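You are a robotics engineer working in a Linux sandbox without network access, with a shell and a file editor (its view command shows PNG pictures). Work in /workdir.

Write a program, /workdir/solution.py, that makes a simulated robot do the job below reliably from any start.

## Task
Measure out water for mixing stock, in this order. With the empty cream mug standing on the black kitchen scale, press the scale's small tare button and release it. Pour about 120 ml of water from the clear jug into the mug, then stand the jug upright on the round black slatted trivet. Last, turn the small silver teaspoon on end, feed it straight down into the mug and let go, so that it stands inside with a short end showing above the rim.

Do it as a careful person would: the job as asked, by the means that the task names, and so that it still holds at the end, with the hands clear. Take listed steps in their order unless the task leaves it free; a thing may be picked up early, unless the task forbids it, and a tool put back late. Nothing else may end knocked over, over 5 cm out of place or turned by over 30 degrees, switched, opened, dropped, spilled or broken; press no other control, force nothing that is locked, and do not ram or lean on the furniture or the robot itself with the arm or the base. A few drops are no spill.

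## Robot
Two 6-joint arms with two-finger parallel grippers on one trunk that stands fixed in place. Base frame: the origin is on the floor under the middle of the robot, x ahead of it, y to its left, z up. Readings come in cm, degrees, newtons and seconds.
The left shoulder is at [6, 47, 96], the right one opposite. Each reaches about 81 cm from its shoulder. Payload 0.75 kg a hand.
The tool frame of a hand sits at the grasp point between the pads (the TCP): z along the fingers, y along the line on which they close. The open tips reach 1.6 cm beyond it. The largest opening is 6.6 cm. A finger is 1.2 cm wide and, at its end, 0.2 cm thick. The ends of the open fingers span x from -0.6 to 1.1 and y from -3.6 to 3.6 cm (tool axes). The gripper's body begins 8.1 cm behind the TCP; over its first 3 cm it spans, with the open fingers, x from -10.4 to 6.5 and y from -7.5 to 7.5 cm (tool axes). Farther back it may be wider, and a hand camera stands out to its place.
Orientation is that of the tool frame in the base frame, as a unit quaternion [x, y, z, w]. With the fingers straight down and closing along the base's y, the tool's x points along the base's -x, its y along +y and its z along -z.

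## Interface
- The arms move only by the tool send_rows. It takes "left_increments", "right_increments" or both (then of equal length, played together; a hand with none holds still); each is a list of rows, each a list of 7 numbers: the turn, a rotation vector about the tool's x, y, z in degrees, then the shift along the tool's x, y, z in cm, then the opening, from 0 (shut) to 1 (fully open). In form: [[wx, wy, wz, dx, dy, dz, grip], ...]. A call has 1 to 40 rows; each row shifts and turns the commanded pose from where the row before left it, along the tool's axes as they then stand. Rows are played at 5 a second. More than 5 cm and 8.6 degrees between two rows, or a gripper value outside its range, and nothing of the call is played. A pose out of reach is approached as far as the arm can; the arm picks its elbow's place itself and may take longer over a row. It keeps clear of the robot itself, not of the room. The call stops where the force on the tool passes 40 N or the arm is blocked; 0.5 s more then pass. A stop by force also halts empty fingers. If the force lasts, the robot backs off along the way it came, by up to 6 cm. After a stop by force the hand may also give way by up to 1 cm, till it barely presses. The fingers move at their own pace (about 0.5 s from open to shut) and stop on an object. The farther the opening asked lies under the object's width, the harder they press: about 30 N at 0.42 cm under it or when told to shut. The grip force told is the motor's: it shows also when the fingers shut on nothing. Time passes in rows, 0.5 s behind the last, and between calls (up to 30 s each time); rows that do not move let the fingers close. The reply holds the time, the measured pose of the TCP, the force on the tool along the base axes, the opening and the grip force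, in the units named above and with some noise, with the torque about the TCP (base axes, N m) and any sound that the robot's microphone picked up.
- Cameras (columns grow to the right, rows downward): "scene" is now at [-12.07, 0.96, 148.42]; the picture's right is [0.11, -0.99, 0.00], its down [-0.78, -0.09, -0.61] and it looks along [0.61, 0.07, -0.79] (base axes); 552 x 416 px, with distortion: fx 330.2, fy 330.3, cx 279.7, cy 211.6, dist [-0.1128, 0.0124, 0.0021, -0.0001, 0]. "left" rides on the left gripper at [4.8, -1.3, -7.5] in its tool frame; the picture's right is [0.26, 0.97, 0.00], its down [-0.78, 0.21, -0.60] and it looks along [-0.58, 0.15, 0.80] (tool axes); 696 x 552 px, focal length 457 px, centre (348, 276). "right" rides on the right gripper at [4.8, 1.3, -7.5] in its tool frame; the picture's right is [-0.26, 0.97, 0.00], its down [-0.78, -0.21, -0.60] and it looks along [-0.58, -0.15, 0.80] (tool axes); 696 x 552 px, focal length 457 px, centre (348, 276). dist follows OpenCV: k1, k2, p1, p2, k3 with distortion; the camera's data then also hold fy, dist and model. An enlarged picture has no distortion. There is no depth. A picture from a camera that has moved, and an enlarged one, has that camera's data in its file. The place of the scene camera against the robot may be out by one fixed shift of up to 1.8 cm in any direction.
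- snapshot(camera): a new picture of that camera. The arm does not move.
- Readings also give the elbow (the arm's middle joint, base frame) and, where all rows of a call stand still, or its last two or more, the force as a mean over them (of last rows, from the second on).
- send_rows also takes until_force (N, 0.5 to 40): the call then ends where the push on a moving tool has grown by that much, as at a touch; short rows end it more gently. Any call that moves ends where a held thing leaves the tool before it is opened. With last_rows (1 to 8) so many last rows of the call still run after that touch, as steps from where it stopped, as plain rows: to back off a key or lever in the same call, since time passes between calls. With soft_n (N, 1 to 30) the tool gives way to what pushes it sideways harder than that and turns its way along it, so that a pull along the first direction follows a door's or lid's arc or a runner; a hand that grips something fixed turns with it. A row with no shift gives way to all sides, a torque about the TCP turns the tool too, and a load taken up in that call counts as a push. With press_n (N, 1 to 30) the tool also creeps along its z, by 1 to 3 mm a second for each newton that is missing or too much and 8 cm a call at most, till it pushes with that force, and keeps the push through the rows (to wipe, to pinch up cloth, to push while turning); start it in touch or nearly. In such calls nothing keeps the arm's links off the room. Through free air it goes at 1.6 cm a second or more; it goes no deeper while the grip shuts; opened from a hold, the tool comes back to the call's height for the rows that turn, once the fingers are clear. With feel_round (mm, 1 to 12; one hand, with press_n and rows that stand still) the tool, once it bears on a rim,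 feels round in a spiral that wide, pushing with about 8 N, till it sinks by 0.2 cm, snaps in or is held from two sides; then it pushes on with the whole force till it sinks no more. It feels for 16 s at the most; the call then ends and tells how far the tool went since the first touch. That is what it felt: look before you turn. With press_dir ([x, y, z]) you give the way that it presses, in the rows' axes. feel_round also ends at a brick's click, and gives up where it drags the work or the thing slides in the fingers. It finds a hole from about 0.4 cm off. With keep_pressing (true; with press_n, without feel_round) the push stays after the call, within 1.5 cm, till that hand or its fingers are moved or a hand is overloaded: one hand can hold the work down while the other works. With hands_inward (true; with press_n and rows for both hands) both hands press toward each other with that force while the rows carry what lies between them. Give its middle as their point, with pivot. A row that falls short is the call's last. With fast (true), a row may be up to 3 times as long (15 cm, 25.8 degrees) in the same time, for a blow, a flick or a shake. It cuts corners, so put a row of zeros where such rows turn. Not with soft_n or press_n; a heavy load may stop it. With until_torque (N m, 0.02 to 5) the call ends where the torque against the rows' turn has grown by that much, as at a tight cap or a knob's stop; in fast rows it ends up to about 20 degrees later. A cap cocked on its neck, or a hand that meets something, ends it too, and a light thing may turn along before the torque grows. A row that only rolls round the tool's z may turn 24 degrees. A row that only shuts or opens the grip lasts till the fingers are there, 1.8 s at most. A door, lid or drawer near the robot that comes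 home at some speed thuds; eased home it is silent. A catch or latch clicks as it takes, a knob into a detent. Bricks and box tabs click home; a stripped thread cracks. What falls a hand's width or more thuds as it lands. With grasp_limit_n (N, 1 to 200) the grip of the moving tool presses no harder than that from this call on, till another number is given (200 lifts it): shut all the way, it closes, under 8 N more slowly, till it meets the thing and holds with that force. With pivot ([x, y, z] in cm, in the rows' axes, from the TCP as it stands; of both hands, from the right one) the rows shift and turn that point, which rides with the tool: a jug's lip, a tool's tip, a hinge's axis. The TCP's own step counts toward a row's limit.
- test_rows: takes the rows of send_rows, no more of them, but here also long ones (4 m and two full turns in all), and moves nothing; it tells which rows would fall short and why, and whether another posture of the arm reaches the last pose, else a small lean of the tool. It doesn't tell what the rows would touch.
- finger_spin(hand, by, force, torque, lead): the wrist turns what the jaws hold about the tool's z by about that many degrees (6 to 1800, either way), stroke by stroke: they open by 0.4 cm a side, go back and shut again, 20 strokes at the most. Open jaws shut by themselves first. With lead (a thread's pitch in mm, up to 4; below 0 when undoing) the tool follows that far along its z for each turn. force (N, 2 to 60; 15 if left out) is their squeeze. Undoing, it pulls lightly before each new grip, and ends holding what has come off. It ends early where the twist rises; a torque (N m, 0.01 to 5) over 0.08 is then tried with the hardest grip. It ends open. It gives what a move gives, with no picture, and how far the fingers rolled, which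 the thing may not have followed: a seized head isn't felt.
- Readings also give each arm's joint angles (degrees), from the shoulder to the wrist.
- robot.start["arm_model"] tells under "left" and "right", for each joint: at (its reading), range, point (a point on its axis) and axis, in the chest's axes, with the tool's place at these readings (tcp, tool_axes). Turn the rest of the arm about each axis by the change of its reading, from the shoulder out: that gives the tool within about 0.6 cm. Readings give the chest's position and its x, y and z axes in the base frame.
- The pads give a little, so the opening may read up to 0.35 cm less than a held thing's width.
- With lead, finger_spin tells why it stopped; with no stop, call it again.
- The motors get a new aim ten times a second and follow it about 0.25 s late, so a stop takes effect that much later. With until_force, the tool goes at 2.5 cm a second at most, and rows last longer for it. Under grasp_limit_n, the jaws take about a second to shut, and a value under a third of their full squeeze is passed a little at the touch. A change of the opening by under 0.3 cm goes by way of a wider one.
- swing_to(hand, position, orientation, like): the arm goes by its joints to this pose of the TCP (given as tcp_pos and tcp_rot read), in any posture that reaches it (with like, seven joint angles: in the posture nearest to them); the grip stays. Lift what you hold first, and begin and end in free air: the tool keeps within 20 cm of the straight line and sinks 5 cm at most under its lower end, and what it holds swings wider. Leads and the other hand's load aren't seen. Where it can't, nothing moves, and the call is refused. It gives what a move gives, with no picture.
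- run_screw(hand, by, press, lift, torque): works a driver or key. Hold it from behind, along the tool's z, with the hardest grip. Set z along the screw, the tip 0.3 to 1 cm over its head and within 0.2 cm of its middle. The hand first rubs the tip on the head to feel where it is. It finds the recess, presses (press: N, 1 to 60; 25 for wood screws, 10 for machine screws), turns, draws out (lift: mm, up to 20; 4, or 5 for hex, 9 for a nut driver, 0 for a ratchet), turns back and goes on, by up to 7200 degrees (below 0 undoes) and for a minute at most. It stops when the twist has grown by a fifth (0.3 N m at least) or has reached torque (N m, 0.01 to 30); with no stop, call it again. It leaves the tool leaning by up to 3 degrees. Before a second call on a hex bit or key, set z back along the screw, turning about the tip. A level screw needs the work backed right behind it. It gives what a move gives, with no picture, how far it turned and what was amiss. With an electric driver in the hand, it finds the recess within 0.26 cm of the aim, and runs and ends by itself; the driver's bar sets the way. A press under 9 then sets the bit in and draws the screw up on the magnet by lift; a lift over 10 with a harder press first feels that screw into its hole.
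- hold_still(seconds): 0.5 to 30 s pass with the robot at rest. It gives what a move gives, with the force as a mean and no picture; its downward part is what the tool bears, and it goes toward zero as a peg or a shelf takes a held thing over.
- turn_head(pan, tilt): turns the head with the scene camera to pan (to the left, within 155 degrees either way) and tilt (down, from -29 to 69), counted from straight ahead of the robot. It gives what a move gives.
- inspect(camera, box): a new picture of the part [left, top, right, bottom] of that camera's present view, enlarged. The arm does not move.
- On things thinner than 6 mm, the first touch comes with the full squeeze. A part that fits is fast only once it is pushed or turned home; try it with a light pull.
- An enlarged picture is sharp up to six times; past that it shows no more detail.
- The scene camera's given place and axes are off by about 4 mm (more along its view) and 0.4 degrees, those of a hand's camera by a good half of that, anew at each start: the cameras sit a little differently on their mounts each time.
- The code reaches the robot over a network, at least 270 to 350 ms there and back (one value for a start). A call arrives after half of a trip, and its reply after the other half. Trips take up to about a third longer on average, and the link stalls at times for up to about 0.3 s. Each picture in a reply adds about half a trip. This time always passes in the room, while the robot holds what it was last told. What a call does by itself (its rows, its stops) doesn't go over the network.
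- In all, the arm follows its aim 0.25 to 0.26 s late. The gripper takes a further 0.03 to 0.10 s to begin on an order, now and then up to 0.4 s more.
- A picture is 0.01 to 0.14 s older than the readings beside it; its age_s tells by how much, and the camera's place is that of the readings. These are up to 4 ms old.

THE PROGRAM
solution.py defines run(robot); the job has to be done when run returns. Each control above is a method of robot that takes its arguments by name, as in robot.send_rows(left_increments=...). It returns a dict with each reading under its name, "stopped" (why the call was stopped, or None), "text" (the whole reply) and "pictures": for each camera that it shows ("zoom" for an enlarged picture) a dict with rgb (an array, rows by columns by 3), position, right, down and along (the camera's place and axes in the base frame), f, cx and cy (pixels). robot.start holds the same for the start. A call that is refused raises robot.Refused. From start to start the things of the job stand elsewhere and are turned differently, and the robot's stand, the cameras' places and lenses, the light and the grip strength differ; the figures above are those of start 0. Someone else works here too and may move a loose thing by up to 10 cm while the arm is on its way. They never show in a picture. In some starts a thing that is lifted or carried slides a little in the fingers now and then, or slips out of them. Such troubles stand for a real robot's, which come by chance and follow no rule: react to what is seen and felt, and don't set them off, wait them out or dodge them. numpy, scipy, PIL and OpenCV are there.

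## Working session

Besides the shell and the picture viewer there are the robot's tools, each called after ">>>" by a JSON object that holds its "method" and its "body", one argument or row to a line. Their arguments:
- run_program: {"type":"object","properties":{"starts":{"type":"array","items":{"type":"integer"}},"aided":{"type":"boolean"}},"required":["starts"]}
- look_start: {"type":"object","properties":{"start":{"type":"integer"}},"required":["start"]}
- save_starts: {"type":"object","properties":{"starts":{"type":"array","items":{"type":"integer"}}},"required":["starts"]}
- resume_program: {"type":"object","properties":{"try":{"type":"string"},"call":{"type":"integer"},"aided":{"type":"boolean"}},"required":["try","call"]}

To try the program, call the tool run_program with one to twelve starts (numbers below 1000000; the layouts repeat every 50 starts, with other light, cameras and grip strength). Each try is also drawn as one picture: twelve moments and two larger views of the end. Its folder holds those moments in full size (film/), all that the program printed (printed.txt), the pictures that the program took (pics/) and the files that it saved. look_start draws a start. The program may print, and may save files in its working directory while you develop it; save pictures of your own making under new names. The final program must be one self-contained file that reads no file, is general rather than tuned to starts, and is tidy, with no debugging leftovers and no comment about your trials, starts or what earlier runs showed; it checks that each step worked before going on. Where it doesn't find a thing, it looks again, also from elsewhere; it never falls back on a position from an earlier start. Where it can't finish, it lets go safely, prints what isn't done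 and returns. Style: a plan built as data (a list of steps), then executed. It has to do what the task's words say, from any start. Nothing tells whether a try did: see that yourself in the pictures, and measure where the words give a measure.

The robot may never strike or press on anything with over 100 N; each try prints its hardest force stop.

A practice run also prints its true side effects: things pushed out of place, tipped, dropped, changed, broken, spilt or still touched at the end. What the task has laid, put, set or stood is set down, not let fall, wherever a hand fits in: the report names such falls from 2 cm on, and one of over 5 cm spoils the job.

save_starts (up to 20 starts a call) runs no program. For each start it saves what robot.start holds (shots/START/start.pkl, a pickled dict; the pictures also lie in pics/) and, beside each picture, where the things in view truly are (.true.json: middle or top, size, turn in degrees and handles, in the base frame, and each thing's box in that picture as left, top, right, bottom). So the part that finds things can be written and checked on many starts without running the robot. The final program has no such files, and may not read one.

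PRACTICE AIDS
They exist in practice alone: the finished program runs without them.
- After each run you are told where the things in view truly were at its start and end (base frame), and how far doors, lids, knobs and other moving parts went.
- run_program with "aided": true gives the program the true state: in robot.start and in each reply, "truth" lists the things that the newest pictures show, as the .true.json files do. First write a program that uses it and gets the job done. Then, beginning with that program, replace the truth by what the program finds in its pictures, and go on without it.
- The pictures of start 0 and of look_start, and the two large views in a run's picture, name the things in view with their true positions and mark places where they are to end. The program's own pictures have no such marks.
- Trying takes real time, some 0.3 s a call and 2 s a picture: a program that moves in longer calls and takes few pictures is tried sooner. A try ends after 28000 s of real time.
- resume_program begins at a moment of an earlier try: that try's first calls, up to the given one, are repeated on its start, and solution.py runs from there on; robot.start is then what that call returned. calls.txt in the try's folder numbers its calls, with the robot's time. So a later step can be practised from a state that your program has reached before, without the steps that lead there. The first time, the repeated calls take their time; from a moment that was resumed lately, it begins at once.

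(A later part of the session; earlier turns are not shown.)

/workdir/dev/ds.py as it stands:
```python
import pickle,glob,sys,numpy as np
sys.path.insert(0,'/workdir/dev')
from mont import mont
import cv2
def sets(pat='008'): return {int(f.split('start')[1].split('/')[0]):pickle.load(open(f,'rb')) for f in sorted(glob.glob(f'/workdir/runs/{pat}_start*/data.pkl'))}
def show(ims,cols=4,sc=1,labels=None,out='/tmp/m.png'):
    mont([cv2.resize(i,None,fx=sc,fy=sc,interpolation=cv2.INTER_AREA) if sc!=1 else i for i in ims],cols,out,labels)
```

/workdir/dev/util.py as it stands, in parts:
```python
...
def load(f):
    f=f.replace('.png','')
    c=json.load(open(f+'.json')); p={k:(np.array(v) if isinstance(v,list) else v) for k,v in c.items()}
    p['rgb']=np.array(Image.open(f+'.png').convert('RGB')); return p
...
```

```bash
cd /workdir && cut -c1-230 runs/010_start1/log.txt | sed -n 1,150p
```

```text
[  0   0.0] === find the things
[  1   4.3]   left rows 18 pos [27.97, 45.12, 116.78] F [9.7, -1.1, 10.0] w 6.6 q [4.2, -22.0, 0.0, 91.0, 0.7, 111.7, 4.4]  
[  2   9.6]   right rows 22 pos [28.1, -45.14, 116.5] F [9.8, 2.0, 11.0] w 6.6 q [4.1, -21.9, 0.0, 91.6, 0.9, 111.1, 4.6]  
[  5  11.0] fit#0 panel m=0.74 at [34.4  6.5 87.1] yaw 0 lean 0 moved [-1.6 -0.5  2.1] [0. 0. 0.]  | kitchen scale:[34.0, 6.4, 85.9] yaw -90.0 tilt 0 z [85.0, 86.8]
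[  6  11.0] fit#1 mug m=0.45 at [36.2  6.5 86.8] yaw 0 lean 0 moved [-0. -0.  0.] [0. 0. 0.]  | mug:[35.8, 4.6, 91.5] yaw -90.0 tilt 0 z [86.8, 96.3]
[  9  15.7] fit#2 jug m=0.69 at [ 25.9 -17.2  85. ] yaw -78 lean 0 moved [ 0. -0.  0.] [0.  0.  0.4] ctr [ 26.3 -18.8  92.2] | water jug:[25.9, -18.6, 92.2] yaw -77.0 tilt 0 z [85.0, 99.5]
[ 12  18.9] fit#3 trivet m=0.56 at [ 55.  -19.2  85. ] yaw -16 lean 0 moved [ 1.  -0.2  0. ] [0. 0. 0.]  | trivet:[54.0, -18.9, 85.9] yaw 10.0 tilt 0 z [85.0, 86.8]
[ 12  18.9] === tare the scale
[ 13  26.6]   right rows 28 pos [25.49, 0.94, 96.49] F [1.1, 4.3, 6.3] w 0.0 q [75.5, 25.2, 0.0, 75.8, -21.5, 69.1, 65.9]  
[ 14  27.7]   right rows 1 pos [25.67, 0.92, 95.63] F [0.6, 4.1, 5.5] w 0.0 q [75.0, 25.4, 0.0, 77.0, -21.1, 67.4, 66.3]  
[ 15  27.7] fit#4 panel m=0.67 at [34.1  6.1 85.4] yaw 1 lean 0 moved [-0.2 -0.4  0.4] [0.  0.2 0.5]  | kitchen scale:[34.0, 6.4, 85.9] yaw -90.0 tilt 0 z [85.0, 86.8]
[ 16  30.3]   right rows 4 pos [25.44, 0.62, 91.53] F [1.0, 3.4, 6.5] w 0.0 q [74.8, 27.1, 0.0, 82.1, -21.0, 61.1, 68.1]  
[ 17  30.3] fit#5 panel m=0.70 at [34.2  6.2 85.5] yaw 0 lean 0 moved [ 0.   0.1 -0. ] [-0.1 -0.6 -0. ]  | kitchen scale:[34.0, 6.4, 85.9] yaw -90.0 tilt 0 z [85.0, 86.8]
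[ 18  32.4]   right rows 2 pos [25.68, 0.5, 90.12] F [1.6, 3.7, 6.4] w 0.0 q [74.7, 28.0, 0.0, 83.7, -22.3, 58.8, 69.7]  
[ 19  33.4]   right rows 1 pos [25.54, 0.54, 90.01] F [1.4, 4.4, 5.4] w 0.0 q [75.0, 28.0, 0.0, 83.9, -22.7, 58.6, 69.7]  
[ 20  34.5]   right rows 1 pos [25.42, 0.55, 90.0] F [-1.0, -9.0, -1.3] w 0.0 q [75.1, 28.0, 0.0, 84.0, -22.7, 58.6, 69.7]  
[ 21  36.6]   right rows 6 pos [25.45, 0.7, 88.95] F [0.4, 4.0, 7.8] w 0.0 q [75.2, 29.0, 0.0, 84.5, -23.2, 56.9, 70.7]  
[ 22  38.2]   right rows 4 pos [25.35, 0.36, 94.39] F [0.8, -2.3, -7.6] w 0.0 q [75.3, 26.3, 0.0, 77.8, -21.0, 68.2, 65.8]  
[ 23  39.9]   right rows 3 pos [25.28, 0.43, 94.52] F [2.0, 3.5, -5.6] w 3.0 q [75.4, 26.2, 0.0, 77.7, -21.0, 68.3, 65.9]  
[ 24  42.1]   right rows 7 pos [22.15, -0.18, 102.87] F [0.7, -0.9, -9.0] w 3.0 q [79.0, 21.2, 0.0, 69.5, -20.5, 81.8, 64.8]  
[ 25  48.0]   right rows 25 pos [28.44, -45.71, 116.75] F [10.8, 1.4, 9.1] w 3.0 q [0.6, -21.6, 0.0, 90.9, 3.3, 111.0, 1.7]  
[ 26  48.0] fit#6 panel m=0.74 at [34.4  6.5 85.1] yaw 0 lean 0 moved [-0.1 -0.   0.1] [ 0.  0. -0.]  | kitchen scale:[34.0, 6.4, 85.9] yaw -90.0 tilt 0 z [85.0, 86.8]
[ 27  48.0] fit#7 mug m=0.54 at [36.1  6.5 86.8] yaw 0 lean 0 moved [-0.1 -0.   0. ] [0. 0. 0.]  | mug:[35.8, 4.6, 91.5] yaw -90.0 tilt 0 z [86.8, 96.3]
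[ 28  48.0] weigh 0
[ 28  48.0] === turn the jug's handle towards the hand
[ 29  48.0] fit#8 jug m=0.69 at [ 25.9 -17.1  85. ] yaw -78 lean 0 moved [ 0. -0.  0.] [0.  0.  0.1] ctr [ 26.2 -18.7  92.2] | water jug:[25.9, -18.6, 92.2] yaw -77.0 tilt 0 z [85.0, 99.5]
[ 29  48.0] === lift the jug
[ 30  58.5]   right rows 28 pos [16.14, -27.78, 98.25] F [-3.6, 1.3, 5.9] w 6.6 q [119.3, -16.8, 0.0, 154.5, -66.1, 87.8, 140.0]  
[ 31  59.5]   right rows 1 pos [16.36, -27.65, 97.67] F [-2.0, -2.2, 6.0] w 6.6 q [118.2, -15.4, 0.0, 154.6, -66.5, 86.5, 140.4]  
[ 32  59.5] fit#9 jug m=0.64 at [ 25.9 -17.3  85.5] yaw -74 lean 1 moved [ 0.5 -0.   0.5] [0.5 0.1 3.1] ctr [ 26.3 -18.9  92.8] | water jug:[25.9, -18.6, 92.2] yaw -77.0 tilt 0 z [85.0, 99.5]
[ 33  62.6]   right rows 7 pos [22.24, -28.0, 96.11] F [-5.2, 8.8, -4.6] w 6.6 q [98.8, -17.3, 0.0, 161.5, -84.2, 72.5, 141.4]  
[ 34  63.7]   right rows 1 pos [22.37, -28.3, 96.49] F [-4.4, 10.3, -5.3] w 6.6 q [98.2, -20.3, 0.0, 162.2, -84.6, 71.4, 140.3]  
[ 35  63.7] fit#10 jug m=0.59 at [ 26.1 -17.2  85.6] yaw -75 lean 0 moved [0.2 0.1 0.1] [-0.2 -0.3 -0.3] ctr [ 26.5 -18.8  92.8] | water jug:[25.9, -18.6, 92.2] yaw -77.0 tilt 0 z [85.0, 99.5]
[ 36  66.2]   right rows 4 pos [25.2, -27.88, 95.66] F [-4.6, -8.9, 1.5] w 3.19 q [86.7, -16.6, 0.0, 162.2, -95.1, 65.0, 143.9]  
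[ 37  67.2]   right rows 1 pos [25.25, -27.49, 95.66] F [-4.3, -9.7, 1.5] w 3.19 q [86.5, -15.8, 0.0, 161.3, -95.0, 64.9, 143.2]  
[ 38  69.1]   right rows 5 pos [29.22, -26.27, 94.31] F [-5.9, -8.9, 2.4] w 3.19 q [72.8, -8.1, 0.0, 158.4, -109.7, 58.7, 150.2]  
[ 39  70.8]   right rows 3 pos [29.33, -26.18, 94.32] F [-4.4, -4.5, 2.9] w 0.53 q [72.6, -7.8, 0.0, 158.3, -110.3, 58.7, 151.4]  
[ 40  73.0]   right rows 7 pos [29.26, -26.92, 96.54] F [-2.7, 2.1, -18.2] w 0.5 q [71.0, -17.0, 0.0, 158.2, -105.7, 53.6, 141.0]  
[ 41  73.0] fit#11 jug m=0.72 at [ 25.2 -18.3  87. ] yaw -75 lean 3 moved [0.  0.2 0.2] [-0.4 -3.   2.2] ctr [ 25.8 -19.5  94.4] | water jug:[25.6, -19.5, 94.2] yaw -75.0 tilt 3 z [86.3, 102.0]
[ 41  73.0] === pour 120 ml into the mug
[ 42  73.0] fit#12 panel m=0.72 at [34.3  6.5 85. ] yaw 0 lean 0 moved [-0.  0.  0.] [ 0.  0. -0.]  | kitchen scale:[34.0, 6.4, 85.9] yaw -90.0 tilt 0 z [85.0, 86.8]
[ 43  73.0] fit#13 mug m=0.43 at [36.3  6.5 86.8] yaw 0 lean 0 moved [0.2 0.  0. ] [0. 0. 0.]  | mug:[35.8, 4.6, 91.5] yaw -90.0 tilt 0 z [86.8, 96.3]
[ 44  82.2]   right rows 27 pos [34.78, -11.5, 112.23] F [-3.3, -17.4, -9.4] w 0.53 q [75.7, 14.9, 0.0, 85.7, -73.0, 91.1, 69.5]  
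[ 45  82.2] weigh 0
[ 46  82.2] fit#14 mug m=0.51 at [36.3  6.5 86.8] yaw 0 lean 0 moved [-0.1  0.   0. ] [0. 0. 0.]  | mug:[35.8, 4.6, 91.5] yaw -90.0 tilt 0 z [86.8, 96.3]
[ 47  82.2] fit#15 jug m=0.57 at [33.8 -7.9 99.4] yaw -99 lean 34 moved [0.1 0.4 0.2] [ 0.9 -0.1 -0.1] ctr [ 34.4  -5.2 106.3] | water jug:[34.2, -5.2, 106.1] yaw -99.0 tilt 34 z [95.2, 117.0]
[ 48  86.2]   right rows 4 pos [34.82, -10.35, 108.93] F [-2.2, -14.9, -6.2] w 0.53 q [76.1, 20.5, 0.0, 85.2, -74.0, 92.9, 68.4]  
[ 49  86.2] weigh 0
[ 50  86.2] fit#16 mug m=0.51 at [36.1  6.5 86.8] yaw 0 lean 0 moved [-0.2  0.   0. ] [0. 0. 0.]  | mug:[35.8, 4.6, 91.5] yaw -90.0 tilt 0 z [86.8, 96.3]
[ 51  86.2] fit#17 jug m=0.39 at [33.9 -8.4 95.7] yaw -101 lean 41 moved [-0.  -0.  -0.1] [ 0.1 -0.6 -0.5] ctr [ 34.5  -4.9 102.2] | water jug:[34.3, -4.9, 101.9] yaw -101.0 tilt 41 z [90.7, 113.1]
[ 52  89.9]   right rows 3 pos [34.6, -9.87, 108.83] F [-3.7, -18.5, -9.0] w 0.53 q [76.5, 21.9, 0.0, 83.5, -74.1, 94.2, 63.2]  
[ 53  89.9] weigh 0
[ 54  89.9] fit#18 mug m=0.45 at [36.2  6.6 86.8] yaw 0 lean 0 moved [0.1 0.  0. ] [0. 0. 0.]  | mug:[35.8, 4.6, 91.5] yaw -90.0 tilt 0 z [86.8, 96.3]
[ 55  89.9] fit#19 jug m=0.37 at [33.5 -8.9 95.5] yaw -101 lean 46 moved [0.1 0.1 0.1] [ 0.3  0.4 -0.6] ctr [ 34.2  -4.9 101.8] | water jug:[33.8, -5.0, 101.6] yaw -100.0 tilt 46 z [90.3, 112.9]
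[ 56  93.7]   right rows 3 pos [34.73, -9.04, 109.46] F [-3.6, -19.6, -9.0] w 0.53 q [76.6, 23.9, 0.0, 79.4, -74.5, 95.8, 56.3]  
[ 57  93.7] weigh 0
[ 58  95.3]   right rows 1 pos [34.77, -8.89, 109.55] F [-3.3, -19.6, -8.0] w 0.53 q [76.6, 24.3, 0.0, 78.8, -74.9, 96.2, 55.0]  
[ 59  95.3] weigh 0
[ 60  97.0]   right rows 1 pos [34.81, -8.7, 109.66] F [-3.7, -20.2, -9.2] w 0.53 q [76.6, 24.7, 0.0, 78.0, -75.0, 96.3, 53.7]  
[ 61  97.0] weigh 0
[ 62  98.5]   right rows 1 pos [34.89, -8.4, 109.82] F [-4.2, -19.4, -9.5] w 0.53 q [76.6, 25.4, 0.0, 76.4, -75.0, 96.9, 51.8]  
[ 63  98.5] weigh 0
[ 64 100.0]   right rows 1 pos [34.9, -8.27, 109.92] F [-4.1, -19.9, -9.1] w 0.53 q [76.6, 25.8, 0.0, 75.7, -75.2, 97.3, 50.9]  
[ 65 100.0] weigh 0
[ 66 101.6]   right rows 1 pos [34.96, -8.22, 109.99] F [-4.9, -20.4, -9.3] w 0.53 q [76.6, 26.4, 0.0, 75.1, -75.7, 97.8, 49.8]  
[ 67 101.6] weigh 0
[ 68 103.1]   right rows 1 pos [35.08, -7.99, 110.13] F [-5.4, -21.2, -9.1] w 0.5 q [76.5, 26.8, 0.0, 74.1, -75.7, 97.8, 47.8]  
[ 69 103.1] weigh 15
[ 70 104.7]   right rows 1 pos [35.09, -7.91, 110.21] F [-4.2, -19.9, -10.1] w 0.5 q [76.5, 27.1, 0.0, 73.6, -75.8, 98.2, 47.4]  
[ 71 104.7] weigh 27
[ 72 106.2]   right rows 1 pos [35.1, -7.92, 110.26] F [-2.9, -14.8, -8.2] w 0.5 q [76.5, 27.2, 0.0, 73.5, -76.0, 98.2, 47.3]  
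[ 73 106.2] weigh 36
[ 74 107.8]   right rows 1 pos [35.13, -7.65, 110.51] F [-3.0, -21.1, -9.3] w 0.5 q [76.6, 27.8, 0.0, 72.3, -76.6, 98.7, 45.7]  
[ 75 107.8] weigh 45
[ 76 109.3]   right rows 1 pos [35.03, -7.49, 110.75] F [-4.0, -20.9, -8.7] w 0.5 q [76.8, 28.1, 0.0, 71.4, -76.7, 99.1, 43.8]  
[ 77 109.3] weigh 62
[ 78 110.9]   right rows 1 pos [35.04, -7.34, 110.95] F [-4.1, -21.5, -8.3] w 0.5 q [76.8, 28.5, 0.0, 70.5, -76.8, 99.4, 43.6]  
[ 79 110.9] weigh 79
[ 80 112.4]   right rows 1 pos [35.05, -7.29, 110.9] F [-2.9, -9.6, -3.8] w 0.5 q [76.8, 28.6, 0.0, 70.4, -76.8, 99.4, 43.6]  
[ 81 112.4] weigh 86
[ 82 114.0]   right rows 1 pos [35.04, -7.33, 110.83] F [-0.4, 2.3, 0.2] w 0.5 q [76.8, 28.6, 0.0, 70.4, -76.6, 99.4, 43.4]  
[ 83 114.0] weigh 93
[ 84 115.7]   right rows 1 pos [35.1, -7.34, 110.8] F [-3.0, -9.6, -4.5] w 0.5 q [76.7, 28.6, 0.0, 70.4, -76.6, 99.4, 42.3]  
[ 85 115.7] weigh 101
[ 86 117.2]   right rows 1 pos [35.12, -7.32, 110.85] F [-5.0, -16.6, -6.9] w 0.5 q [76.7, 28.7, 0.0, 70.3, -76.7, 99.4, 42.4]  
[ 87 117.2] weigh 111
[ 88 119.2]   right rows 3 pos [35.07, -8.43, 108.68] F [3.7, 20.1, -1.9] w 0.5 q [76.4, 26.4, 0.0, 77.5, -75.2, 96.7, 54.8]  
[ 90 121.6] weigh 177
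[ 91 127.5]   right rows 23 pos [32.44, -23.36, 96.74] F [1.2, 13.5, -10.7] w 0.5 q [73.5, 2.6, 0.0, 136.2, -84.2, 69.9, 139.9]  
[ 91 127.5] === stand the jug on the trivet
[ 92 127.5] fit#20 trivet m=0.54 at [ 55.1 -19.1  85. ] yaw -16 lean 0 moved [0.1 0.1 0. ] [0. 0. 0.]  | trivet:[54.0, -18.9, 85.9] yaw 10.0 tilt 0 z [85.0, 86.8]
[ 93 133.2]   right rows 20 pos [55.26, -29.42, 98.7] F [-13.8, -6.2, -2.1] w 0.5 q [30.7, 12.1, 0.0, 117.4, -118.3, 34.9, 139.6]  
[ 94 133.2] fit#21 jug m=0.67 at [ 54.  -19.2  90.4] yaw -94 lean 2 moved [-0.5 -0.2  0.1] [-1.1  0.5  0.2] ctr [ 54.  -21.1  97.5] | water jug:[54.2, -21.0, 97.0] yaw -94.0 tilt 2 z [89.4, 104.7]
[ 95 133.2] fit#22 trivet m=0.48 at [ 54.9 -19.1  85. ] yaw -16 lean 0 moved [-0.2  0.   0. ] [0. 0. 0.]  | trivet:[54.0, -18.9, 85.9] yaw 10.0 tilt 0 z [85.0, 86.8]
[ 96 136.4]   right rows 4 pos [55.92, -29.06, 96.99] F [-11.6, -7.9, 0.0] w 0.5 q [31.2, 15.8, 0.0, 116.3, -120.0, 37.5, 141.4]  
[ 97 138.7]   right rows 7 pos [56.41, -28.93, 95.97] F [-7.5, -6.6, 8.8] w 0.5 q [31.3, 18.6, 0.0, 116.1, -124.2, 40.7, 147.4]  
[ 98 141.2]   right rows 3 pos [56.42, -28.99, 95.91] F [-0.9, -0.3, -0.5] w 3.22 q [31.3, 18.7, 0.0, 116.1, -123.8, 40.7, 147.1]  
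[ 99 143.4]   right rows 7 pos [47.92, -28.17, 96.99] F [11.9, 7.0, -6.2] w 3.22 q [40.8, 7.6, 0.0, 129.9, -115.7, 46.7, 145.1]  
[100 149.8]   right rows 28 pos [27.54, -45.41, 116.88] F [0.8, 1.2, -8.9] w 3.22 q [3.7, -23.2, 0.0, 91.9, 0.6, 111.3, 4.0]  
[101 149.8] fit#23 jug m=0.63 at [ 56.5 -19.2  86.8] yaw -95 lean 0 moved [ 0.1 -0.   0. ] [0.  0.  0.4] ctr [ 56.3 -20.8  94. ] | water jug:[55.6, -20.5, 94.0] yaw -95.0 tilt 0 z [86.8, 101.3]
[101 149.8] === pick up the teaspoon
[102 149.8] fit#24 panel m=0.73 at [34.3  6.5 85. ] yaw 0 lean 0 moved [-0. -0.  0.] [0. 0. 0.]  | kitchen scale:[34.0, 6.4, 85.9] yaw -90.0 tilt 0 z [85.0, 86.8]
[103 149.8] fit#25 mug m=0.43 at [36.3  6.5 86.8] yaw 0 lean 0 moved [0.2 0.1 0. ] [0. 0. 0.]  | mug:[35.9, 4.7, 91.5] yaw -89.0 tilt 0 z [86.8, 96.3]
[107 153.9] fit#26 spoon m=0.70 at [23.6 24.4 85. ] yaw -60 lean 0 moved [0.3 0.3 0. ] [ 0.   0.  -0.2] ctr [23.6 24.4 85.7] | teaspoon:[23.3, 24.4, 85.7] yaw -61.0 tilt 0 z [85.0, 86.4]
[108 161.0]   left rows 20 pos [21.48, 28.59, 94.96] F [0.2, 1.3, 5.6] w 4.51 q [50.0, -18.5, 0.0, 130.9, -0.1, 67.1, -9.7]  
[109 162.1]   left rows 1 pos [21.37, 28.5, 94.49] F [0.1, -0.1, 6.0] w 4.51 q [50.5, -17.8, 0.0, 131.3, -0.3, 66.5, -9.7]  
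[110 162.1] fit#27 spoon m=0.63 at [23.  25.2 84.4] yaw -56 lean 1 moved [-0.9  0.6 -0.5] [-0.7  0.4  3.8] ctr [23.  25.2 85.1] | teaspoon:[23.3, 24.4, 85.7] yaw -61.0 tilt 0 z [85.0, 86.4]
[111 164.9]   left rows 6 pos [20.55, 29.11, 89.04] F [0.6, -0.2, 6.4] w 4.51 q [50.4, -13.2, 0.0, 139.0, 0.6, 54.8, -6.9]  
[112 164.9] fit#28 spoon m=0.61 at [23.5 25.2 84.3] yaw -56 lean 1 moved [ 0.5  0.  -0.1] [-0.4  0.1  0.3] ctr [23.5 25.2 85. ] | teaspoon:[23.3, 24.4, 85.7] yaw -61.0 tilt 0 z [85.0, 86.4]
[113 167.3]   left rows 3 pos [20.88, 29.15, 87.07] F [0.1, 0.4, 7.0] w 2.59 q [49.3, -9.9, 0.0, 140.5, 1.3, 50.2, -7.7]  
[114 169.0]   left rows 6 pos [20.97, 29.08, 86.69] F [-2.4, 1.4, 1.4] w 2.62 q [49.3, -9.1, 0.0, 140.8, 1.3, 49.0, -7.7] stopped in row 5 (left hand): the force on the tool passed its limit at 58 N (the readings are from after th
[114 169.0] TROUBLE the left arm was stopped: stopped in row 5 (left hand): the force on the tool passed its limit at 58 N (the readings are from after the stop); the commanded pose is now the measured one
[115 170.5]   left rows 3 pos [21.06, 29.13, 86.68] F [0.5, 1.4, -1.1] w 3.02 q [49.2, -9.2, 0.0, 140.7, 1.1, 49.0, -7.7]  
[116 172.7]   left rows 7 pos [20.98, 29.06, 95.05] F [0.7, -1.8, -8.5] w 3.02 q [49.3, -18.5, 0.0, 130.7, 1.1, 69.5, -7.5]  
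[117 177.3]   left rows 19 pos [28.21, 45.2, 117.42] F [9.3, -1.9, 8.8] w 3.02 q [3.6, -21.6, 0.0, 89.4, 1.2, 112.2, 3.9]  
[117 177.3] === pick up the teaspoon
[118 177.3] fit#29 panel m=0.75 at [34.4  6.5 85. ] yaw 0 lean 0 moved [ 0.  0. -0.] [ 0.  0. -0.]  | kitchen scale:[34.0, 6.4, 85.9] yaw -90.0 tilt 0 z [85.0, 86.8]
[119 177.3] fit#30 mug m=0.53 at [36.1  6.5 86.8] yaw 0 lean 0 moved [-0.  0.  0.] [0. 0. 0.]  | mug:[35.9, 4.7, 91.5] yaw -89.0 tilt 0 z [86.8, 96.3]
[120 177.3] fit#31 spoon m=0.72 at [23.7 24.4 85. ] yaw -60 lean 0 moved [ 0. -0.  0.] [ 0.   0.  -0.1] ctr [23.7 24.4 85.7] | teaspoon:[23.3, 24.4, 85.7] yaw -61.0 tilt 0 z [85.0, 86.4]
[121 184.6]   left rows 20 pos [21.4, 28.72, 95.15] F [-0.5, -0.5, 5.3] w 4.54 q [50.4, -19.1, 0.0, 131.0, -0.7, 67.4, -9.3]  
[122 185.7]   left rows 1 pos [21.42, 28.57, 94.39] F [-0.4, -0.3, 5.5] w 4.54 q [50.4, -17.9, 0.0, 131.5, -0.4, 66.1, -9.8]  
[123 186.7]   left rows 1 pos [21.29, 28.61, 94.29] F [-5.5, 5.2, -2.2] w 4.54 q [50.3, -17.7, 0.0, 131.6, 0.0, 66.4, -10.0]  
[124 187.7]   left rows 1 pos [21.26, 28.59, 94.42] F [-6.8, 8.0, -3.5] w 4.54 q [50.3, -17.6, 0.0, 131.2, 0.0, 67.0, -10.0]  
[125 187.7] fit#32 spoon m=0.60 at [23.  25.1 84.3] yaw -57 lean 1 moved [-0.9  0.5 -0.7] [-0.7  0.6  3.8] ctr [23.1 25.1 85. ] | teaspoon:[23.3, 24.4, 85.7] yaw -61.0 tilt 0 z [85.0, 86.4]
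[126 190.6]   left rows 6 pos [20.63, 28.78, 89.42] F [0.0, 0.1, 6.5] w 4.54 q [50.7, -13.5, 0.0, 138.4, 0.7, 55.2, -6.9]  
[127 191.7]   left rows 1 pos [20.47, 28.97, 89.0] F [-0.4, -0.8, 5.6] w 4.54 q [50.6, -12.9, 0.0, 138.8, 0.8, 55.0, -6.0]  
[128 191.7] fit#33 spoon m=0.61 at [23.5 25.2 84.3] yaw -56 lean 1 moved [0.4 0.1 0. ] [-0.4 -0.1  0.3] ctr [23.5 25.2 85. ] | teaspoon:[23.3, 24.4, 85.7] yaw -61.0 tilt 0 z [85.0, 86.4]
[129 193.9]   left rows 3 pos [20.83, 29.03, 86.99] F [0.5, -1.4, 7.1] w 2.64 q [49.7, -9.7, 0.0, 140.5, 1.1, 49.8, -7.1]  
[130 195.6]   left rows 6 pos [20.95, 29.03, 86.67] F [-1.1, 0.4, 2.5] w 2.64 q [49.4, -9.2, 0.0, 140.8, 1.3, 48.9, -7.9] stopped in row 5 (left hand): the force on the tool passed its limit at 61 N (the readings are from after th
[130 195.6] TROUBLE the left arm was stopped: stopped in row 5 (left hand): the force on the tool passed its limit at 61 N (the readings are from after the stop); the commanded pose is now the measured one
[131 197.1]   left rows 3 pos [21.05, 29.07, 86.69] F [-0.1, -0.1, -1.3] w 2.95 q [49.3, -9.2, 0.0, 140.7, 1.1, 48.9, -7.9]  
[132 199.3]   left rows 7 pos [20.87, 29.17, 95.11] F [0.7, -2.3, -8.1] w 2.95 q [49.2, -18.8, 0.0, 130.9, 1.1, 69.5, -7.8]  
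[133 204.0]   left rows 19 pos [28.21, 45.3, 117.19] F [8.7, -1.7, 9.3] w 2.95 q [3.2, -21.8, 0.0, 90.1, 1.4, 111.7, 3.7]  
[133 204.0] === pick up the teaspoon
[134 204.0] fit#34 panel m=0.74 at [34.3  6.5 85. ] yaw 0 lean 0 moved [-0. -0.  0.] [ 0.  0. -0.]  | kitchen scale:[34.0, 6.4, 85.9] yaw -90.0 tilt 0 z [85.0, 86.8]
[135 204.0] fit#35 mug m=0.54 at [36.1  6.5 86.8] yaw 0 lean 0 moved [-0.  0.  0.] [0. 0. 0.]  | mug:[35.9, 4.7, 91.5] yaw -89.0 tilt 0 z [86.8, 96.3]
[136 204.0] fit#36 spoon m=0.71 at [23.7 24.4 85. ] yaw -60 lean 0 moved [0. 0. 0.] [0. 0. 0.] ctr [23.7 24.4 85.7] | teaspoon:[23.3, 24.4, 85.7] yaw -61.0 tilt 0 z [85.0, 86.4]
[137 211.4]   left rows 20 pos [21.52, 28.55, 95.08] F [-2.6, -1.1, 5.1] w 4.44 q [50.8, -18.7, 0.0, 130.8, -1.1, 67.2, -8.6]  
[138 212.5]   left rows 1 pos [21.35, 28.49, 94.48] F [-0.6, -0.8, 6.1] w 4.44 q [50.6, -17.8, 0.0, 131.2, -0.4, 66.6, -9.4]  
[139 212.5] fit#37 spoon m=0.60 at [23.  25.2 84.4] yaw -56 lean 1 moved [-0.9  0.6 -0.6] [-0.9  0.3  3.8] ctr [23.  25.2 85.1] | teaspoon:[23.3, 24.4, 85.7] yaw -61.0 tilt 0 z [85.0, 86.4]
[140 215.2]   left rows 6 pos [20.47, 29.07, 89.03] F [0.2, 0.0, 6.2] w 4.44 q [50.1, -13.2, 0.0, 139.0, 1.4, 54.9, -7.6]  
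[141 215.2] fit#38 spoon m=0.61 at [23.5 25.2 84.3] yaw -56 lean 1 moved [ 0.4  0.1 -0. ] [-0.4 -0.   0.2] ctr [23.5 25.2 85. ] | teaspoon:[23.3, 24.4, 85.7] yaw -61.0 tilt 0 z [85.0, 86.4]
[142 217.4]   left rows 3 pos [20.79, 29.17, 86.86] F [-0.6, -0.5, 6.3] w 2.54 q [49.2, -9.9, 0.0, 141.1, 1.8, 49.3, -8.2]  
[143 219.2]   left rows 6 pos [20.81, 29.18, 86.67] F [-1.5, 0.8, 1.0] w 2.59 q [49.0, -9.6, 0.0, 141.2, 2.0, 48.7, -9.0] stopped in row 5 (left hand): the force on the tool passed its limit at 50 N (the readings are from after th
[143 219.2] TROUBLE the left arm was stopped: stopped in row 5 (left hand): the force on the tool passed its limit at 50 N (the readings are from after the stop); the commanded pose is now the measured one
[144 220.7]   left rows 3 pos [20.9, 29.22, 86.67] F [1.0, 1.1, -1.1] w 3.0 q [48.9, -9.6, 0.0, 141.2, 1.8, 48.8, -9.0]  
[145 222.7]   left rows 6 pos [20.73, 29.45, 95.11] F [-0.1, -2.2, -8.2] w 3.0 q [48.6, -19.5, 0.0, 131.4, 1.7, 69.6, -8.8]  
[146 227.4]   left rows 19 pos [28.11, 45.26, 117.42] F [9.9, -1.5, 10.1] w 3.0 q [3.3, -21.8, 0.0, 89.6, 1.4, 112.2, 3.6]  
[146 227.4] === pick up the teaspoon
[147 227.4] fit#39 panel m=0.75 at [34.4  6.5 85. ] yaw 0 lean 0 moved [ 0.  0. -0.] [ 0.  0. -0.]  | kitchen scale:[34.0, 6.4, 85.9] yaw -90.0 tilt 0 z [85.0, 86.8]
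```

```bash
cd /workdir && sed -n 40,95p runs/010_start1/calls.txt | cut -c1-200; cat runs/010_start1/printed.txt; ls runs/010_start1/pics | head -8; cat runs/010_start1/pics/$(ls runs/010_start1/pics | grep zoom.json | head -1)
```

```text
40 73.0 s send_rows
41 73.3 s inspect
42 74.4 s inspect
43 75.3 s inspect
44 82.2 s send_rows
45 82.5 s inspect
46 83.1 s inspect
47 83.9 s inspect
48 86.2 s send_rows
49 86.5 s inspect
50 87.0 s inspect
51 87.8 s inspect
52 89.9 s send_rows
53 90.3 s inspect
54 90.8 s inspect
55 91.6 s inspect
56 93.7 s send_rows
57 94.1 s inspect
58 95.3 s send_rows
59 95.7 s inspect
60 97.0 s send_rows
61 97.3 s inspect
62 98.5 s send_rows
63 98.8 s inspect
64 100.0 s send_rows
65 100.4 s inspect
66 101.6 s send_rows
67 101.9 s inspect
68 103.1 s send_rows
69 103.5 s inspect
70 104.7 s send_rows
71 105.0 s inspect
72 106.2 s send_rows
73 106.5 s inspect
74 107.8 s send_rows
75 108.1 s inspect
76 109.3 s send_rows
77 109.6 s inspect
78 110.9 s send_rows
79 111.2 s inspect
80 112.4 s send_rows
81 112.7 s inspect
82 114.0 s send_rows
83 114.4 s inspect
84 115.7 s send_rows
85 116.0 s inspect
86 117.2 s send_rows
87 117.6 s inspect
88 119.2 s send_rows
89 121.6 s hold_still
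90 121.9 s inspect
91 127.5 s send_rows
92 127.9 s inspect
93 133.2 s send_rows
94 133.5 s inspect
95 134.4 s inspect
pick up the teaspoon: the left arm was stopped: stopped in row 5 (left hand): the force on the tool passed its limit at 58 N (the readings are from after the stop); the commanded pose is now the measured one
pick up the teaspoon: the left arm was stopped: stopped in row 5 (left hand): the force on the tool passed its limit at 61 N (the readings are from after the stop); the commanded pose is now the measured one
pick up the teaspoon: the left arm was stopped: stopped in row 5 (left hand): the force on the tool passed its limit at 50 N (the readings are from after the stop); the commanded pose is now the measured one
pick up the teaspoon: the left arm was stopped: stopped in row 5 (left hand): the force on the tool passed its limit at 54 N (the readings are from after the stop); the commanded pose is now the measured one
pick up the teaspoon: the left arm was stopped: stopped in row 5 (left hand): the force on the tool passed its limit at 54 N (the readings are from after the stop); the commanded pose is now the measured one
Not done: pick up the teaspoon; stand the teaspoon in the mug
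000_left.json
000_left.png
000_right.json
000_right.png
000_scene.json
000_scene.png
005_scene.json
005_scene.png
{"position": [-12.0, -0.01, 148.44], "right": [-0.0006, -1.0, 0.0], "down": [-0.7875, 0.0005, -0.6163], "along": [0.6163, -0.0004, -0.7875], "f": 1210.9, "cx": 393.0, "cy": 220.8, "age_s": 0.123}
```

```bash
cd /workdir && cut -c1-230 runs/010_start7/log.txt | sed -n '/=== pour/,$p' | cut -c1-200
```

```text
[ 58 110.2] === pour 120 ml into the mug
[ 59 110.2] fit#15 panel m=0.75 at [37.5  6.7 85. ] yaw -0 lean 0 moved [-0. -0.  0.] [0. 0. 0.]  | kitchen scale:[37.5, 7.0, 85.9] yaw -90.0 tilt 0 z [85.0, 86.8]
[ 60 110.2] fit#16 mug m=0.46 at [39.4  6.7 86.8] yaw -0 lean 0 moved [0.1 0.  0. ] [0. 0. 0.]  | mug:[39.3, 5.2, 91.5] yaw -90.0 tilt 0 z [86.8, 96.3]
[ 61 119.7]   right rows 28 pos [43.08, -10.06, 112.87] F [-6.9, -15.8, -8.7] w 0.47 q [64.0, 10.1, 0.0, 93.5, -82.4, 60.1, 69.4]  
[ 62 119.7] weigh 0
[ 63 119.7] fit#17 mug m=0.55 at [39.4  6.7 86.8] yaw -0 lean 0 moved [-0. -0.  0.] [0. 0. 0.]  | mug:[39.3, 5.2, 91.5] yaw -90.0 tilt 0 z [86.8, 96.3]
[ 64 119.7] fit#18 jug m=0.64 at [40.4 -8.  99.1] yaw -80 lean 33 moved [-0.2 -0.1 -0.5] [-5.2  1.2  0.6] ctr [ 40.5  -5.4 106. ] | water jug:[40.2, -4.8, 106.2] yaw -79.0 tilt 33 z [95.0, 117.4]
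[ 65 123.9]   right rows 5 pos [43.82, -8.5, 110.19] F [0.3, 1.5, 0.6] w 0.47 q [64.1, 14.6, 0.0, 95.3, -91.1, 59.7, 72.0]  
[ 66 123.9] weigh 0
[ 67 123.9] fit#19 mug m=0.55 at [39.3  6.7 86.8] yaw -0 lean 0 moved [-0. -0.  0.] [0. 0. 0.]  | mug:[39.3, 5.2, 91.5] yaw -90.0 tilt 0 z [86.8, 96.3]
[ 68 123.9] fit#20 jug m=0.69 at [41.8 -8.2 96. ] yaw -79 lean 40 moved [-0.1 -0.1 -0.1] [-0.8  0.3  0.7] ctr [ 41.4  -4.8 102.6] | water jug:[41.3, -4.3, 102.6] yaw -79.0 tilt 40 z [91.4, 113.9]
[ 69 127.7]   right rows 3 pos [43.58, -7.85, 109.43] F [-3.1, -6.9, -2.4] w 0.47 q [65.0, 16.5, 0.0, 95.4, -93.9, 61.4, 69.8]  
[ 70 127.7] weigh 0
[ 71 127.7] fit#21 mug m=0.54 at [39.3  6.7 86.8] yaw -0 lean 0 moved [0. 0. 0.] [0. 0. 0.]  | mug:[39.3, 5.2, 91.5] yaw -90.0 tilt 0 z [86.8, 96.3]
[ 72 127.7] fit#22 jug m=0.59 at [42.2 -8.8 95.2] yaw -80 lean 46 moved [0.  0.1 0. ] [0.  0.1 0.1] ctr [ 41.4  -4.8 101.5] | water jug:[41.3, -4.3, 101.5] yaw -80.0 tilt 46 z [90.2, 112.8]
[ 73 131.6]   right rows 3 pos [43.17, -6.83, 110.14] F [-5.5, -17.2, -6.0] w 0.47 q [66.3, 18.0, 0.0, 92.2, -92.9, 63.6, 62.4]  
[ 74 131.6] weigh 0
[ 75 133.3]   right rows 1 pos [43.21, -6.68, 110.14] F [-7.1, -16.2, -6.3] w 0.47 q [66.3, 18.3, 0.0, 91.8, -92.8, 63.7, 61.8]  
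[ 76 133.3] weigh 0
[ 77 134.9]   right rows 1 pos [43.28, -6.57, 110.5] F [-7.0, -16.2, -7.1] w 0.47 q [66.3, 18.3, 0.0, 91.2, -92.8, 63.7, 60.0]  
[ 78 134.9] weigh 0
[ 79 136.5]   right rows 1 pos [43.3, -6.55, 110.53] F [-4.4, -12.1, -4.7] w 0.47 q [66.3, 18.4, 0.0, 91.0, -92.9, 63.8, 59.7]  
[ 80 136.5] weigh 0
[ 81 138.2]   right rows 1 pos [43.31, -6.22, 110.67] F [-6.5, -16.8, -7.0] w 0.47 q [66.6, 19.3, 0.0, 89.7, -92.7, 64.8, 57.6]  
[ 82 138.2] weigh 0
[ 83 139.9]   right rows 1 pos [43.17, -6.08, 110.62] F [-4.8, -16.5, -6.9] w 0.47 q [66.8, 19.5, 0.0, 89.4, -92.4, 65.0, 56.6]  
[ 84 139.9] weigh 8
[ 85 141.5]   right rows 1 pos [43.07, -5.77, 110.6] F [-6.0, -16.7, -6.4] w 0.47 q [67.1, 19.8, 0.0, 89.0, -92.4, 65.0, 55.5]  
[ 86 141.5] weigh 20
[ 87 143.2]   right rows 1 pos [43.11, -5.65, 110.92] F [-5.9, -16.9, -6.0] w 0.47 q [67.1, 19.9, 0.0, 88.3, -92.4, 65.1, 54.6]  
[ 88 143.2] weigh 33
[ 89 144.9]   right rows 1 pos [43.12, -5.62, 110.97] F [-5.7, -16.5, -5.8] w 0.47 q [67.2, 20.1, 0.0, 88.1, -92.4, 65.4, 54.1]  
[ 90 144.9] weigh 44
[ 91 146.6]   right rows 1 pos [43.13, -5.31, 111.35] F [-5.8, -17.1, -6.9] w 0.47 q [67.3, 20.5, 0.0, 86.9, -92.4, 65.7, 52.3]  
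[ 92 146.6] weigh 60
[ 93 148.3]   right rows 1 pos [42.94, -5.16, 111.28] F [-3.6, -13.1, -4.3] w 0.47 q [67.6, 20.6, 0.0, 86.7, -92.2, 66.0, 51.9]  
[ 94 148.3] weigh 73
[ 95 150.0]   right rows 1 pos [42.94, -5.07, 111.28] F [-4.3, -8.8, -4.2] w 0.47 q [67.7, 20.7, 0.0, 86.6, -92.2, 65.9, 51.6]  
[ 96 150.0] weigh 85
[ 97 151.7]   right rows 1 pos [42.95, -5.05, 111.3] F [-5.7, -14.7, -5.9] w 0.47 q [67.7, 20.7, 0.0, 86.5, -92.2, 65.9, 50.6]  
[ 98 151.7] weigh 96
[ 99 153.3]   right rows 1 pos [42.95, -5.13, 111.39] F [-5.0, -17.2, -7.6] w 0.47 q [67.7, 20.7, 0.0, 86.4, -92.1, 66.2, 50.5]  
[100 153.3] weigh 109
[101 155.4]   right rows 3 pos [43.5, -6.57, 109.05] F [6.0, 17.1, -4.1] w 0.47 q [66.1, 19.5, 0.0, 91.8, -92.9, 63.8, 63.2]  
[103 157.8] weigh 169
[104 164.0]   right rows 24 pos [46.33, -22.38, 98.66] F [6.2, 9.3, -8.7] w 0.47 q [45.0, 8.0, 0.0, 131.1, -131.7, 48.2, 154.5]  
[104 164.0] === stand the jug on the trivet
[105 164.0] fit#23 trivet m=0.60 at [ 58.  -22.8  85. ] yaw -18 lean 0 moved [-0.1  0.   0. ] [0. 0. 0.]  | trivet:[58.0, -22.4, 85.9] yaw 82.0 tilt 0 z [85.0, 86.8]
[106 168.7]   right rows 15 pos [58.23, -32.78, 100.45] F [-12.8, -6.5, -0.4] w 0.47 q [25.8, 14.8, 0.0, 115.6, -129.8, 40.3, 149.9]  
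[107 168.7] fit#24 jug m=0.73 at [ 57.2 -23.2  90.4] yaw -95 lean 2 moved [-0.2 -0.6  0.1] [-0.6  0.1  0.1] ctr [ 57.2 -25.1  97.6] | water jug:[57.5, -24.5, 97.7] yaw -95.0 tilt 1 z [90.3, 105.2]
[108 168.7] fit#25 trivet m=0.66 at [ 58.  -22.8  85. ] yaw -18 lean 0 moved [-0. -0.  0.] [0. 0. 0.]  | trivet:[58.0, -22.4, 85.9] yaw 82.0 tilt 0 z [85.0, 86.8]
[109 172.0]   right rows 4 pos [58.91, -32.43, 98.65] F [-12.1, -8.4, 1.1] w 0.47 q [26.3, 18.6, 0.0, 114.3, -130.4, 43.2, 149.9]  
[110 174.3]   right rows 7 pos [59.16, -31.95, 97.06] F [-3.0, -4.2, 5.8] w 0.47 q [26.8, 21.8, 0.0, 114.2, -133.4, 46.5, 155.2]  
[111 176.0]   right rows 3 pos [59.11, -31.8, 97.05] F [-5.3, -4.0, 4.5] w 3.17 q [27.0, 21.9, 0.0, 114.2, -133.4, 46.6, 155.7]  
[112 178.2]   right rows 7 pos [50.39, -30.98, 97.17] F [11.9, 6.6, -7.7] w 3.17 q [35.8, 12.1, 0.0, 130.0, -126.7, 54.1, 155.9]  
[113 185.6]   right rows 32 pos [27.81, -45.25, 116.89] F [2.8, 1.5, -7.1] w 3.17 q [3.8, -22.9, 0.0, 91.6, 0.9, 111.1, 4.0]  
[114 185.6] fit#26 jug m=0.72 at [ 58.5 -22.6  86.8] yaw -95 lean 0 moved [ 0. -0.  0.] [ 0.   0.  -0.1] ctr [ 58.4 -24.3  94. ] | water jug:[58.7, -23.7, 94.0] yaw -95.0 tilt 0 z [86.8, 101.3]
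[114 185.6] === pick up the teaspoon
[115 185.6] fit#27 panel m=0.75 at [37.5  6.7 85. ] yaw -0 lean 0 moved [-0.  0. -0.] [ 0.  0. -0.]  | kitchen scale:[37.5, 7.0, 85.9] yaw -90.0 tilt 0 z [85.0, 86.8]
[116 185.6] fit#28 mug m=0.44 at [39.4  6.7 86.8] yaw -0 lean 0 moved [0.1 0.  0. ] [0. 0. 0.]  | mug:[39.3, 5.2, 91.5] yaw -90.0 tilt 0 z [86.8, 96.3]
[120 189.9] fit#29 spoon m=0.67 at [40.6 29.3 85. ] yaw -129 lean 0 moved [0.8 0.7 0. ] [ 0.   0.  -1.6] ctr [40.6 29.3 85.7] | teaspoon:[40.5, 29.7, 85.7] yaw -129.0 tilt 0 z [85.0, 86.4]
[121 197.6]   left rows 22 pos [43.79, 33.18, 95.19] F [2.5, 0.1, 5.8] w 4.5 q [20.2, 10.9, 0.0, 96.8, -0.3, 71.9, -108.6]  
[122 198.7]   left rows 1 pos [43.52, 32.99, 94.56] F [1.9, -0.3, 5.9] w 4.5 q [20.5, 11.2, 0.0, 97.8, -0.1, 70.9, -108.8]  
[123 198.7] fit#30 spoon m=0.61 at [40.  30.1 84.8] yaw -129 lean 1 moved [-0.6  0.8 -0.2] [-0.6 -0.4  0.3] ctr [40.1 30.1 85.5] | teaspoon:[40.5, 29.7, 85.7] yaw -129.0 tilt 0 z [85.0, 86.4]
[124 201.6]   left rows 6 pos [43.0, 33.44, 89.4] F [1.5, -2.1, 7.2] w 4.5 q [20.2, 14.2, 0.0, 104.1, -0.1, 62.1, -108.8]  
[125 202.6]   left rows 1 pos [42.94, 33.84, 89.21] F [3.7, -2.0, 4.7] w 4.5 q [19.5, 14.3, 0.0, 104.5, 0.2, 62.0, -109.6]  
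[126 203.7]   left rows 1 pos [42.74, 33.91, 89.18] F [-13.0, 4.8, -1.9] w 4.5 q [19.5, 14.3, 0.0, 104.5, 0.3, 62.5, -109.2]  
[127 203.7] fit#31 spoon m=0.64 at [40.2 29.8 84.8] yaw -129 lean 1 moved [ 0.2 -0.3 -0.1] [-0.3  0.1 -0.1] ctr [40.2 29.8 85.5] | teaspoon:[40.5, 29.7, 85.7] yaw -129.0 tilt 0 z [85.0, 86.4]
[128 205.8]   left rows 2 pos [43.38, 33.38, 87.6] F [1.0, 0.0, 6.1] w 2.6 q [20.1, 16.6, 0.0, 104.4, 0.0, 59.6, -109.0]  
[129 206.9]   left rows 1 pos [43.34, 33.35, 87.38] F [3.7, -0.1, 5.7] w 2.6 q [20.1, 16.8, 0.0, 104.7, 0.0, 59.2, -109.0]  
[130 209.0]   left rows 6 pos [43.39, 33.35, 86.65] F [4.4, 0.5, 22.3] w 2.68 q [20.1, 17.4, 0.0, 105.4, -0.1, 57.4, -109.0]  
[131 210.7]   left rows 3 pos [43.21, 33.55, 86.62] F [-7.4, 5.2, 19.4] w 0.78 q [20.0, 17.1, 0.0, 105.9, -0.2, 57.3, -108.9]  
[132 212.6]   left rows 5 pos [42.93, 33.53, 87.34] F [-3.8, 2.9, -7.3] w 0.78 q [20.1, 17.3, 0.0, 104.0, -0.1, 61.4, -108.9]  
[132 212.6] === stand the teaspoon in the mug
[133 212.6] weigh 111
[134 222.1]   left rows 40 pos [37.97, 11.22, 109.22] F [14.7, -6.8, 1.7] w 0.78 q [28.2, 6.2, 0.0, 97.1, 66.0, 64.4, 21.6]  
[135 226.3]   left rows 17 pos [38.92, 7.64, 112.44] F [1.3, -2.0, 4.7] w 0.75 q [32.0, 7.2, 0.0, 107.9, 108.0, 57.4, 57.6]  
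[136 227.6]   left rows 2 pos [39.14, 7.51, 110.35] F [0.9, -2.0, 6.0] w 0.75 q [32.0, 9.2, 0.0, 109.3, 109.7, 58.1, 55.8]  
[137 228.7]   left rows 1 pos [39.28, 7.55, 110.22] F [-8.9, 3.0, 1.1] w 0.75 q [31.8, 9.3, 0.0, 109.4, 109.7, 58.2, 55.9]  
[138 229.8]   left rows 1 pos [39.24, 7.54, 110.17] F [-10.4, 5.7, -2.7] w 0.75 q [31.8, 9.3, 0.0, 109.3, 109.3, 58.2, 56.5]  
[139 229.8] fit#32 mug m=0.44 at [39.3  6.6 86.8] yaw -0 lean 0 moved [-0.1 -0.   0. ] [0. 0. 0.]  | mug:[39.3, 5.2, 91.5] yaw -90.0 tilt 0 z [86.8, 96.3]
[140 229.8] fit#33 spoon m=0.65 at [ 39.    5.9 105.4] yaw 100 lean 86 moved [-0.3 -0.3 -0.1] [-1.3 -3.5 -0.3] ctr [ 38.9   6.6 105.4] | teaspoon:[39.3, 7.2, 105.2] yaw 78.0 tilt 88 z [98.2, 112.2]
[141 232.9]   left rows 2 pos [39.61, 7.87, 110.58] F [-11.0, 5.8, 0.7] w 0.75 q [30.8, 10.9, 0.0, 108.8, 111.8, 62.4, 53.7]  
[142 232.9] fit#34 mug m=0.43 at [39.3  6.7 86.8] yaw -0 lean 0 moved [0. 0. 0.] [0. 0. 0.]  | mug:[39.3, 5.2, 91.5] yaw -90.0 tilt 0 z [86.8, 96.3]
[143 232.9] fit#35 spoon m=0.62 at [ 39.5   5.9 105.9] yaw 8 lean 90 moved [ 0.  -0.1  0. ] [-1.6  0.3  0.1] ctr [ 39.4   6.5 105.9] | teaspoon:[39.7, 7.2, 105.7] yaw -47.0 tilt 92 z [98.7, 112.7]
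[144 237.2]   left rows 8 pos [39.8, 7.82, 106.49] F [-0.3, -2.4, 5.9] w 0.75 q [30.2, 16.6, 0.0, 110.1, 113.7, 67.5, 46.8]  
[145 239.8]   left rows 9 pos [39.71, 8.05, 99.68] F [1.3, -1.9, 7.0] w 0.75 q [30.0, 24.7, 0.0, 113.3, 117.3, 71.9, 36.6]  
[146 240.9]   left rows 1 pos [39.65, 8.08, 99.65] F [-1.8, 0.0, 7.6] w 0.78 q [30.0, 24.8, 0.0, 113.4, 117.5, 72.2, 36.4]  
[147 242.6]   left rows 3 pos [39.59, 8.1, 99.36] F [1.4, -0.8, 4.1] w 2.96 q [30.0, 25.0, 0.0, 113.6, 117.3, 72.2, 36.4]  
[148 244.7]   left rows 6 pos [39.39, 16.79, 97.43] F [11.5, -6.0, -8.8] w 2.96 q [17.5, 22.9, 0.0, 122.6, 107.9, 81.0, 34.9]  
[149 252.6]   left rows 35 pos [27.68, 45.6, 116.66] F [2.5, -0.1, -7.1] w 2.96 q [2.7, -23.3, 0.0, 92.4, 1.2, 110.6, 3.0]  
[150 252.6] weigh 134
```

```bash
cd /workdir && python3 - <<'P'
exec(open('dev/L.py').read())
F=pickle.load(open('runs/010_start7/fits.pkl','rb'))
print(F[-1]['T'])
P
```

```text
{'kitchen scale tare button': {'name': 'kitchen scale tare button', 'centre': [28.9, 1.5, 86.9], 'handles': [[28.9, 1.5, 87.1]], 'moves': 'slides', 'axis': [0.0, 0.0, -1.0], 'now': -0.0, 'shut_open': [0.0, 0.2]}, 'water jug': {'name': 'water jug', 'centre': [58.7, -23.7, 94.0], 'size': [17.3, 12.0, 14.5], 'yaw': -95.0, 'tilt': 0, 'foot_top_z': [86.8, 101.3], 'handles': [[58.0, -31.7, 94.8]]}, 'mug': {'name': 'mug', 'centre': [39.3, 5.2, 91.5], 'size': [11.6, 7.8, 9.5], 'yaw': -90.0, 'tilt': 0, 'foot_top_z': [86.8, 96.3], 'handles': [[39.3, -0.1, 92.3]]}, 'trivet': {'name': 'trivet', 'centre': [58.0, -22.4, 85.9], 'size': [18.0, 18.0, 1.8], 'yaw': 82.0, 'tilt': 0, 'foot_top_z': [85.0, 86.8]}, 'teaspoon': {'name': 'teaspoon', 'centre': [39.7, 7.2, 105.7], 'size': [14.0, 2.9, 1.4], 'yaw': -47.0, 'tilt': 92, 'foot_top_z': [98.7, 112.7], 'handles': [[39.7, 7.2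, 107.6]]}, 'kitchen scale': {'name': 'kitchen scale', 'centre': [37.5, 7.0, 85.9], 'size': [17.0, 22.0, 1.8], 'yaw': -90.0, 'tilt': 0, 'foot_top_z': [85.0, 86.8]}, 'heat knob': {'name': 'heat knob', 'centre': [58.0, 45.8, 88.2], 'handles': [[57.5, 45.8, 88.2]], 'moves': 'turns', 'axis': [-1.0, 0.0, 0.0], 'pivot': [59.3, 45.8, 88.2], 'now': -0.0, 'shut_open': [0.0, -250.0]}, 'packet drawer': {'name': 'packet drawer', 'centre': [52.6, 14.5, 73.7], 'handles': [[30.4, 14.5, 75.3]], 'moves': 'slides', 'axis': [-1.0, 0.0, 0.0], 'now': 0.0, 'shut_open': [0.0, 33.0]}, 'fork': {'name': 'fork', 'centre': [76.0, 2.0, 86.1], 'size': [19.5, 2.5, 2.2], 'yaw': -82.0, 'tilt': 0, 'foot_top_z': [85.0, 87.2], 'handles': [[75.6, 4.7, 85.7]]}, 'sponge': {'name': 'sponge', 'centre': [69.0, -55.0, 92.6], 'corners': [[72.0, -59.5, 91.3], [72.0, -50.5, 91.3], [66.0, -50.5, 91.3], [66.0, -59.5, 93.9]], 'top_z': 94.2}, 'serving bowl': {'name': 'serving bowl', 'centre': [84.5, -19.5, 89.2], 'size': [19.0, 18.7, 8.5], 'yaw': -90.0, 'tilt': 0, 'foot_top_z': [85.0, 93.5]}, 'cooking pot': {'name': 'cooking pot', 'centre': [75.0, 45.0, 97.3], 'size': [32.3, 24.4, 9.8], 'yaw': -105.0, 'tilt': 0, 'foot_top_z': [92.4, 102.2], 'handles': [[79.0, 60.0, 100.8], [71.0, 30.0, 100.8]]}, 'hot plate': {'name': 'hot plate', 'centre': [73.6, 45.8, 88.7], 'size': [27.4, 28.6, 7.4], 'yaw': -90.0, 'tilt': 0, 'foot_top_z': [85.0, 92.4]}, 'sausage slice': {'name': 'sausage slice', 'centre': [80.6, 50.6, 93.8], 'size': [4.1, 2.1, 1.9], 'yaw': -43.0, 'tilt': 14, 'foot_top_z': [92.7, 95.0]}, 'green pepper piece': {'name': 'green pepper piece', 'centre': [83.4, 47.8, 94.0], 'size': [2.2, 1.2, 0.5], 'yaw': -17.0, 'tilt': 7, 'foot_top_z': [93.7, 94.4]}, 'red onion wedge': {'name': 'red onion wedge', 'centre': [85.8, 30.7, 86.0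], 'size': [3.9, 3.1, 1.9], 'yaw': 148.0, 'tilt': 1, 'foot_top_z': [85.0, 87.0]}, 'tomato half': {'name': 'tomato half', 'centre': [85.6, 26.6, 86.1], 'corners': [[88.1, 26.8, 86.6], [86.4, 29.0, 86.6], [83.0, 26.0, 86.8], [84.3, 24.3, 86.8]], 'top_z': 86.9}}
```

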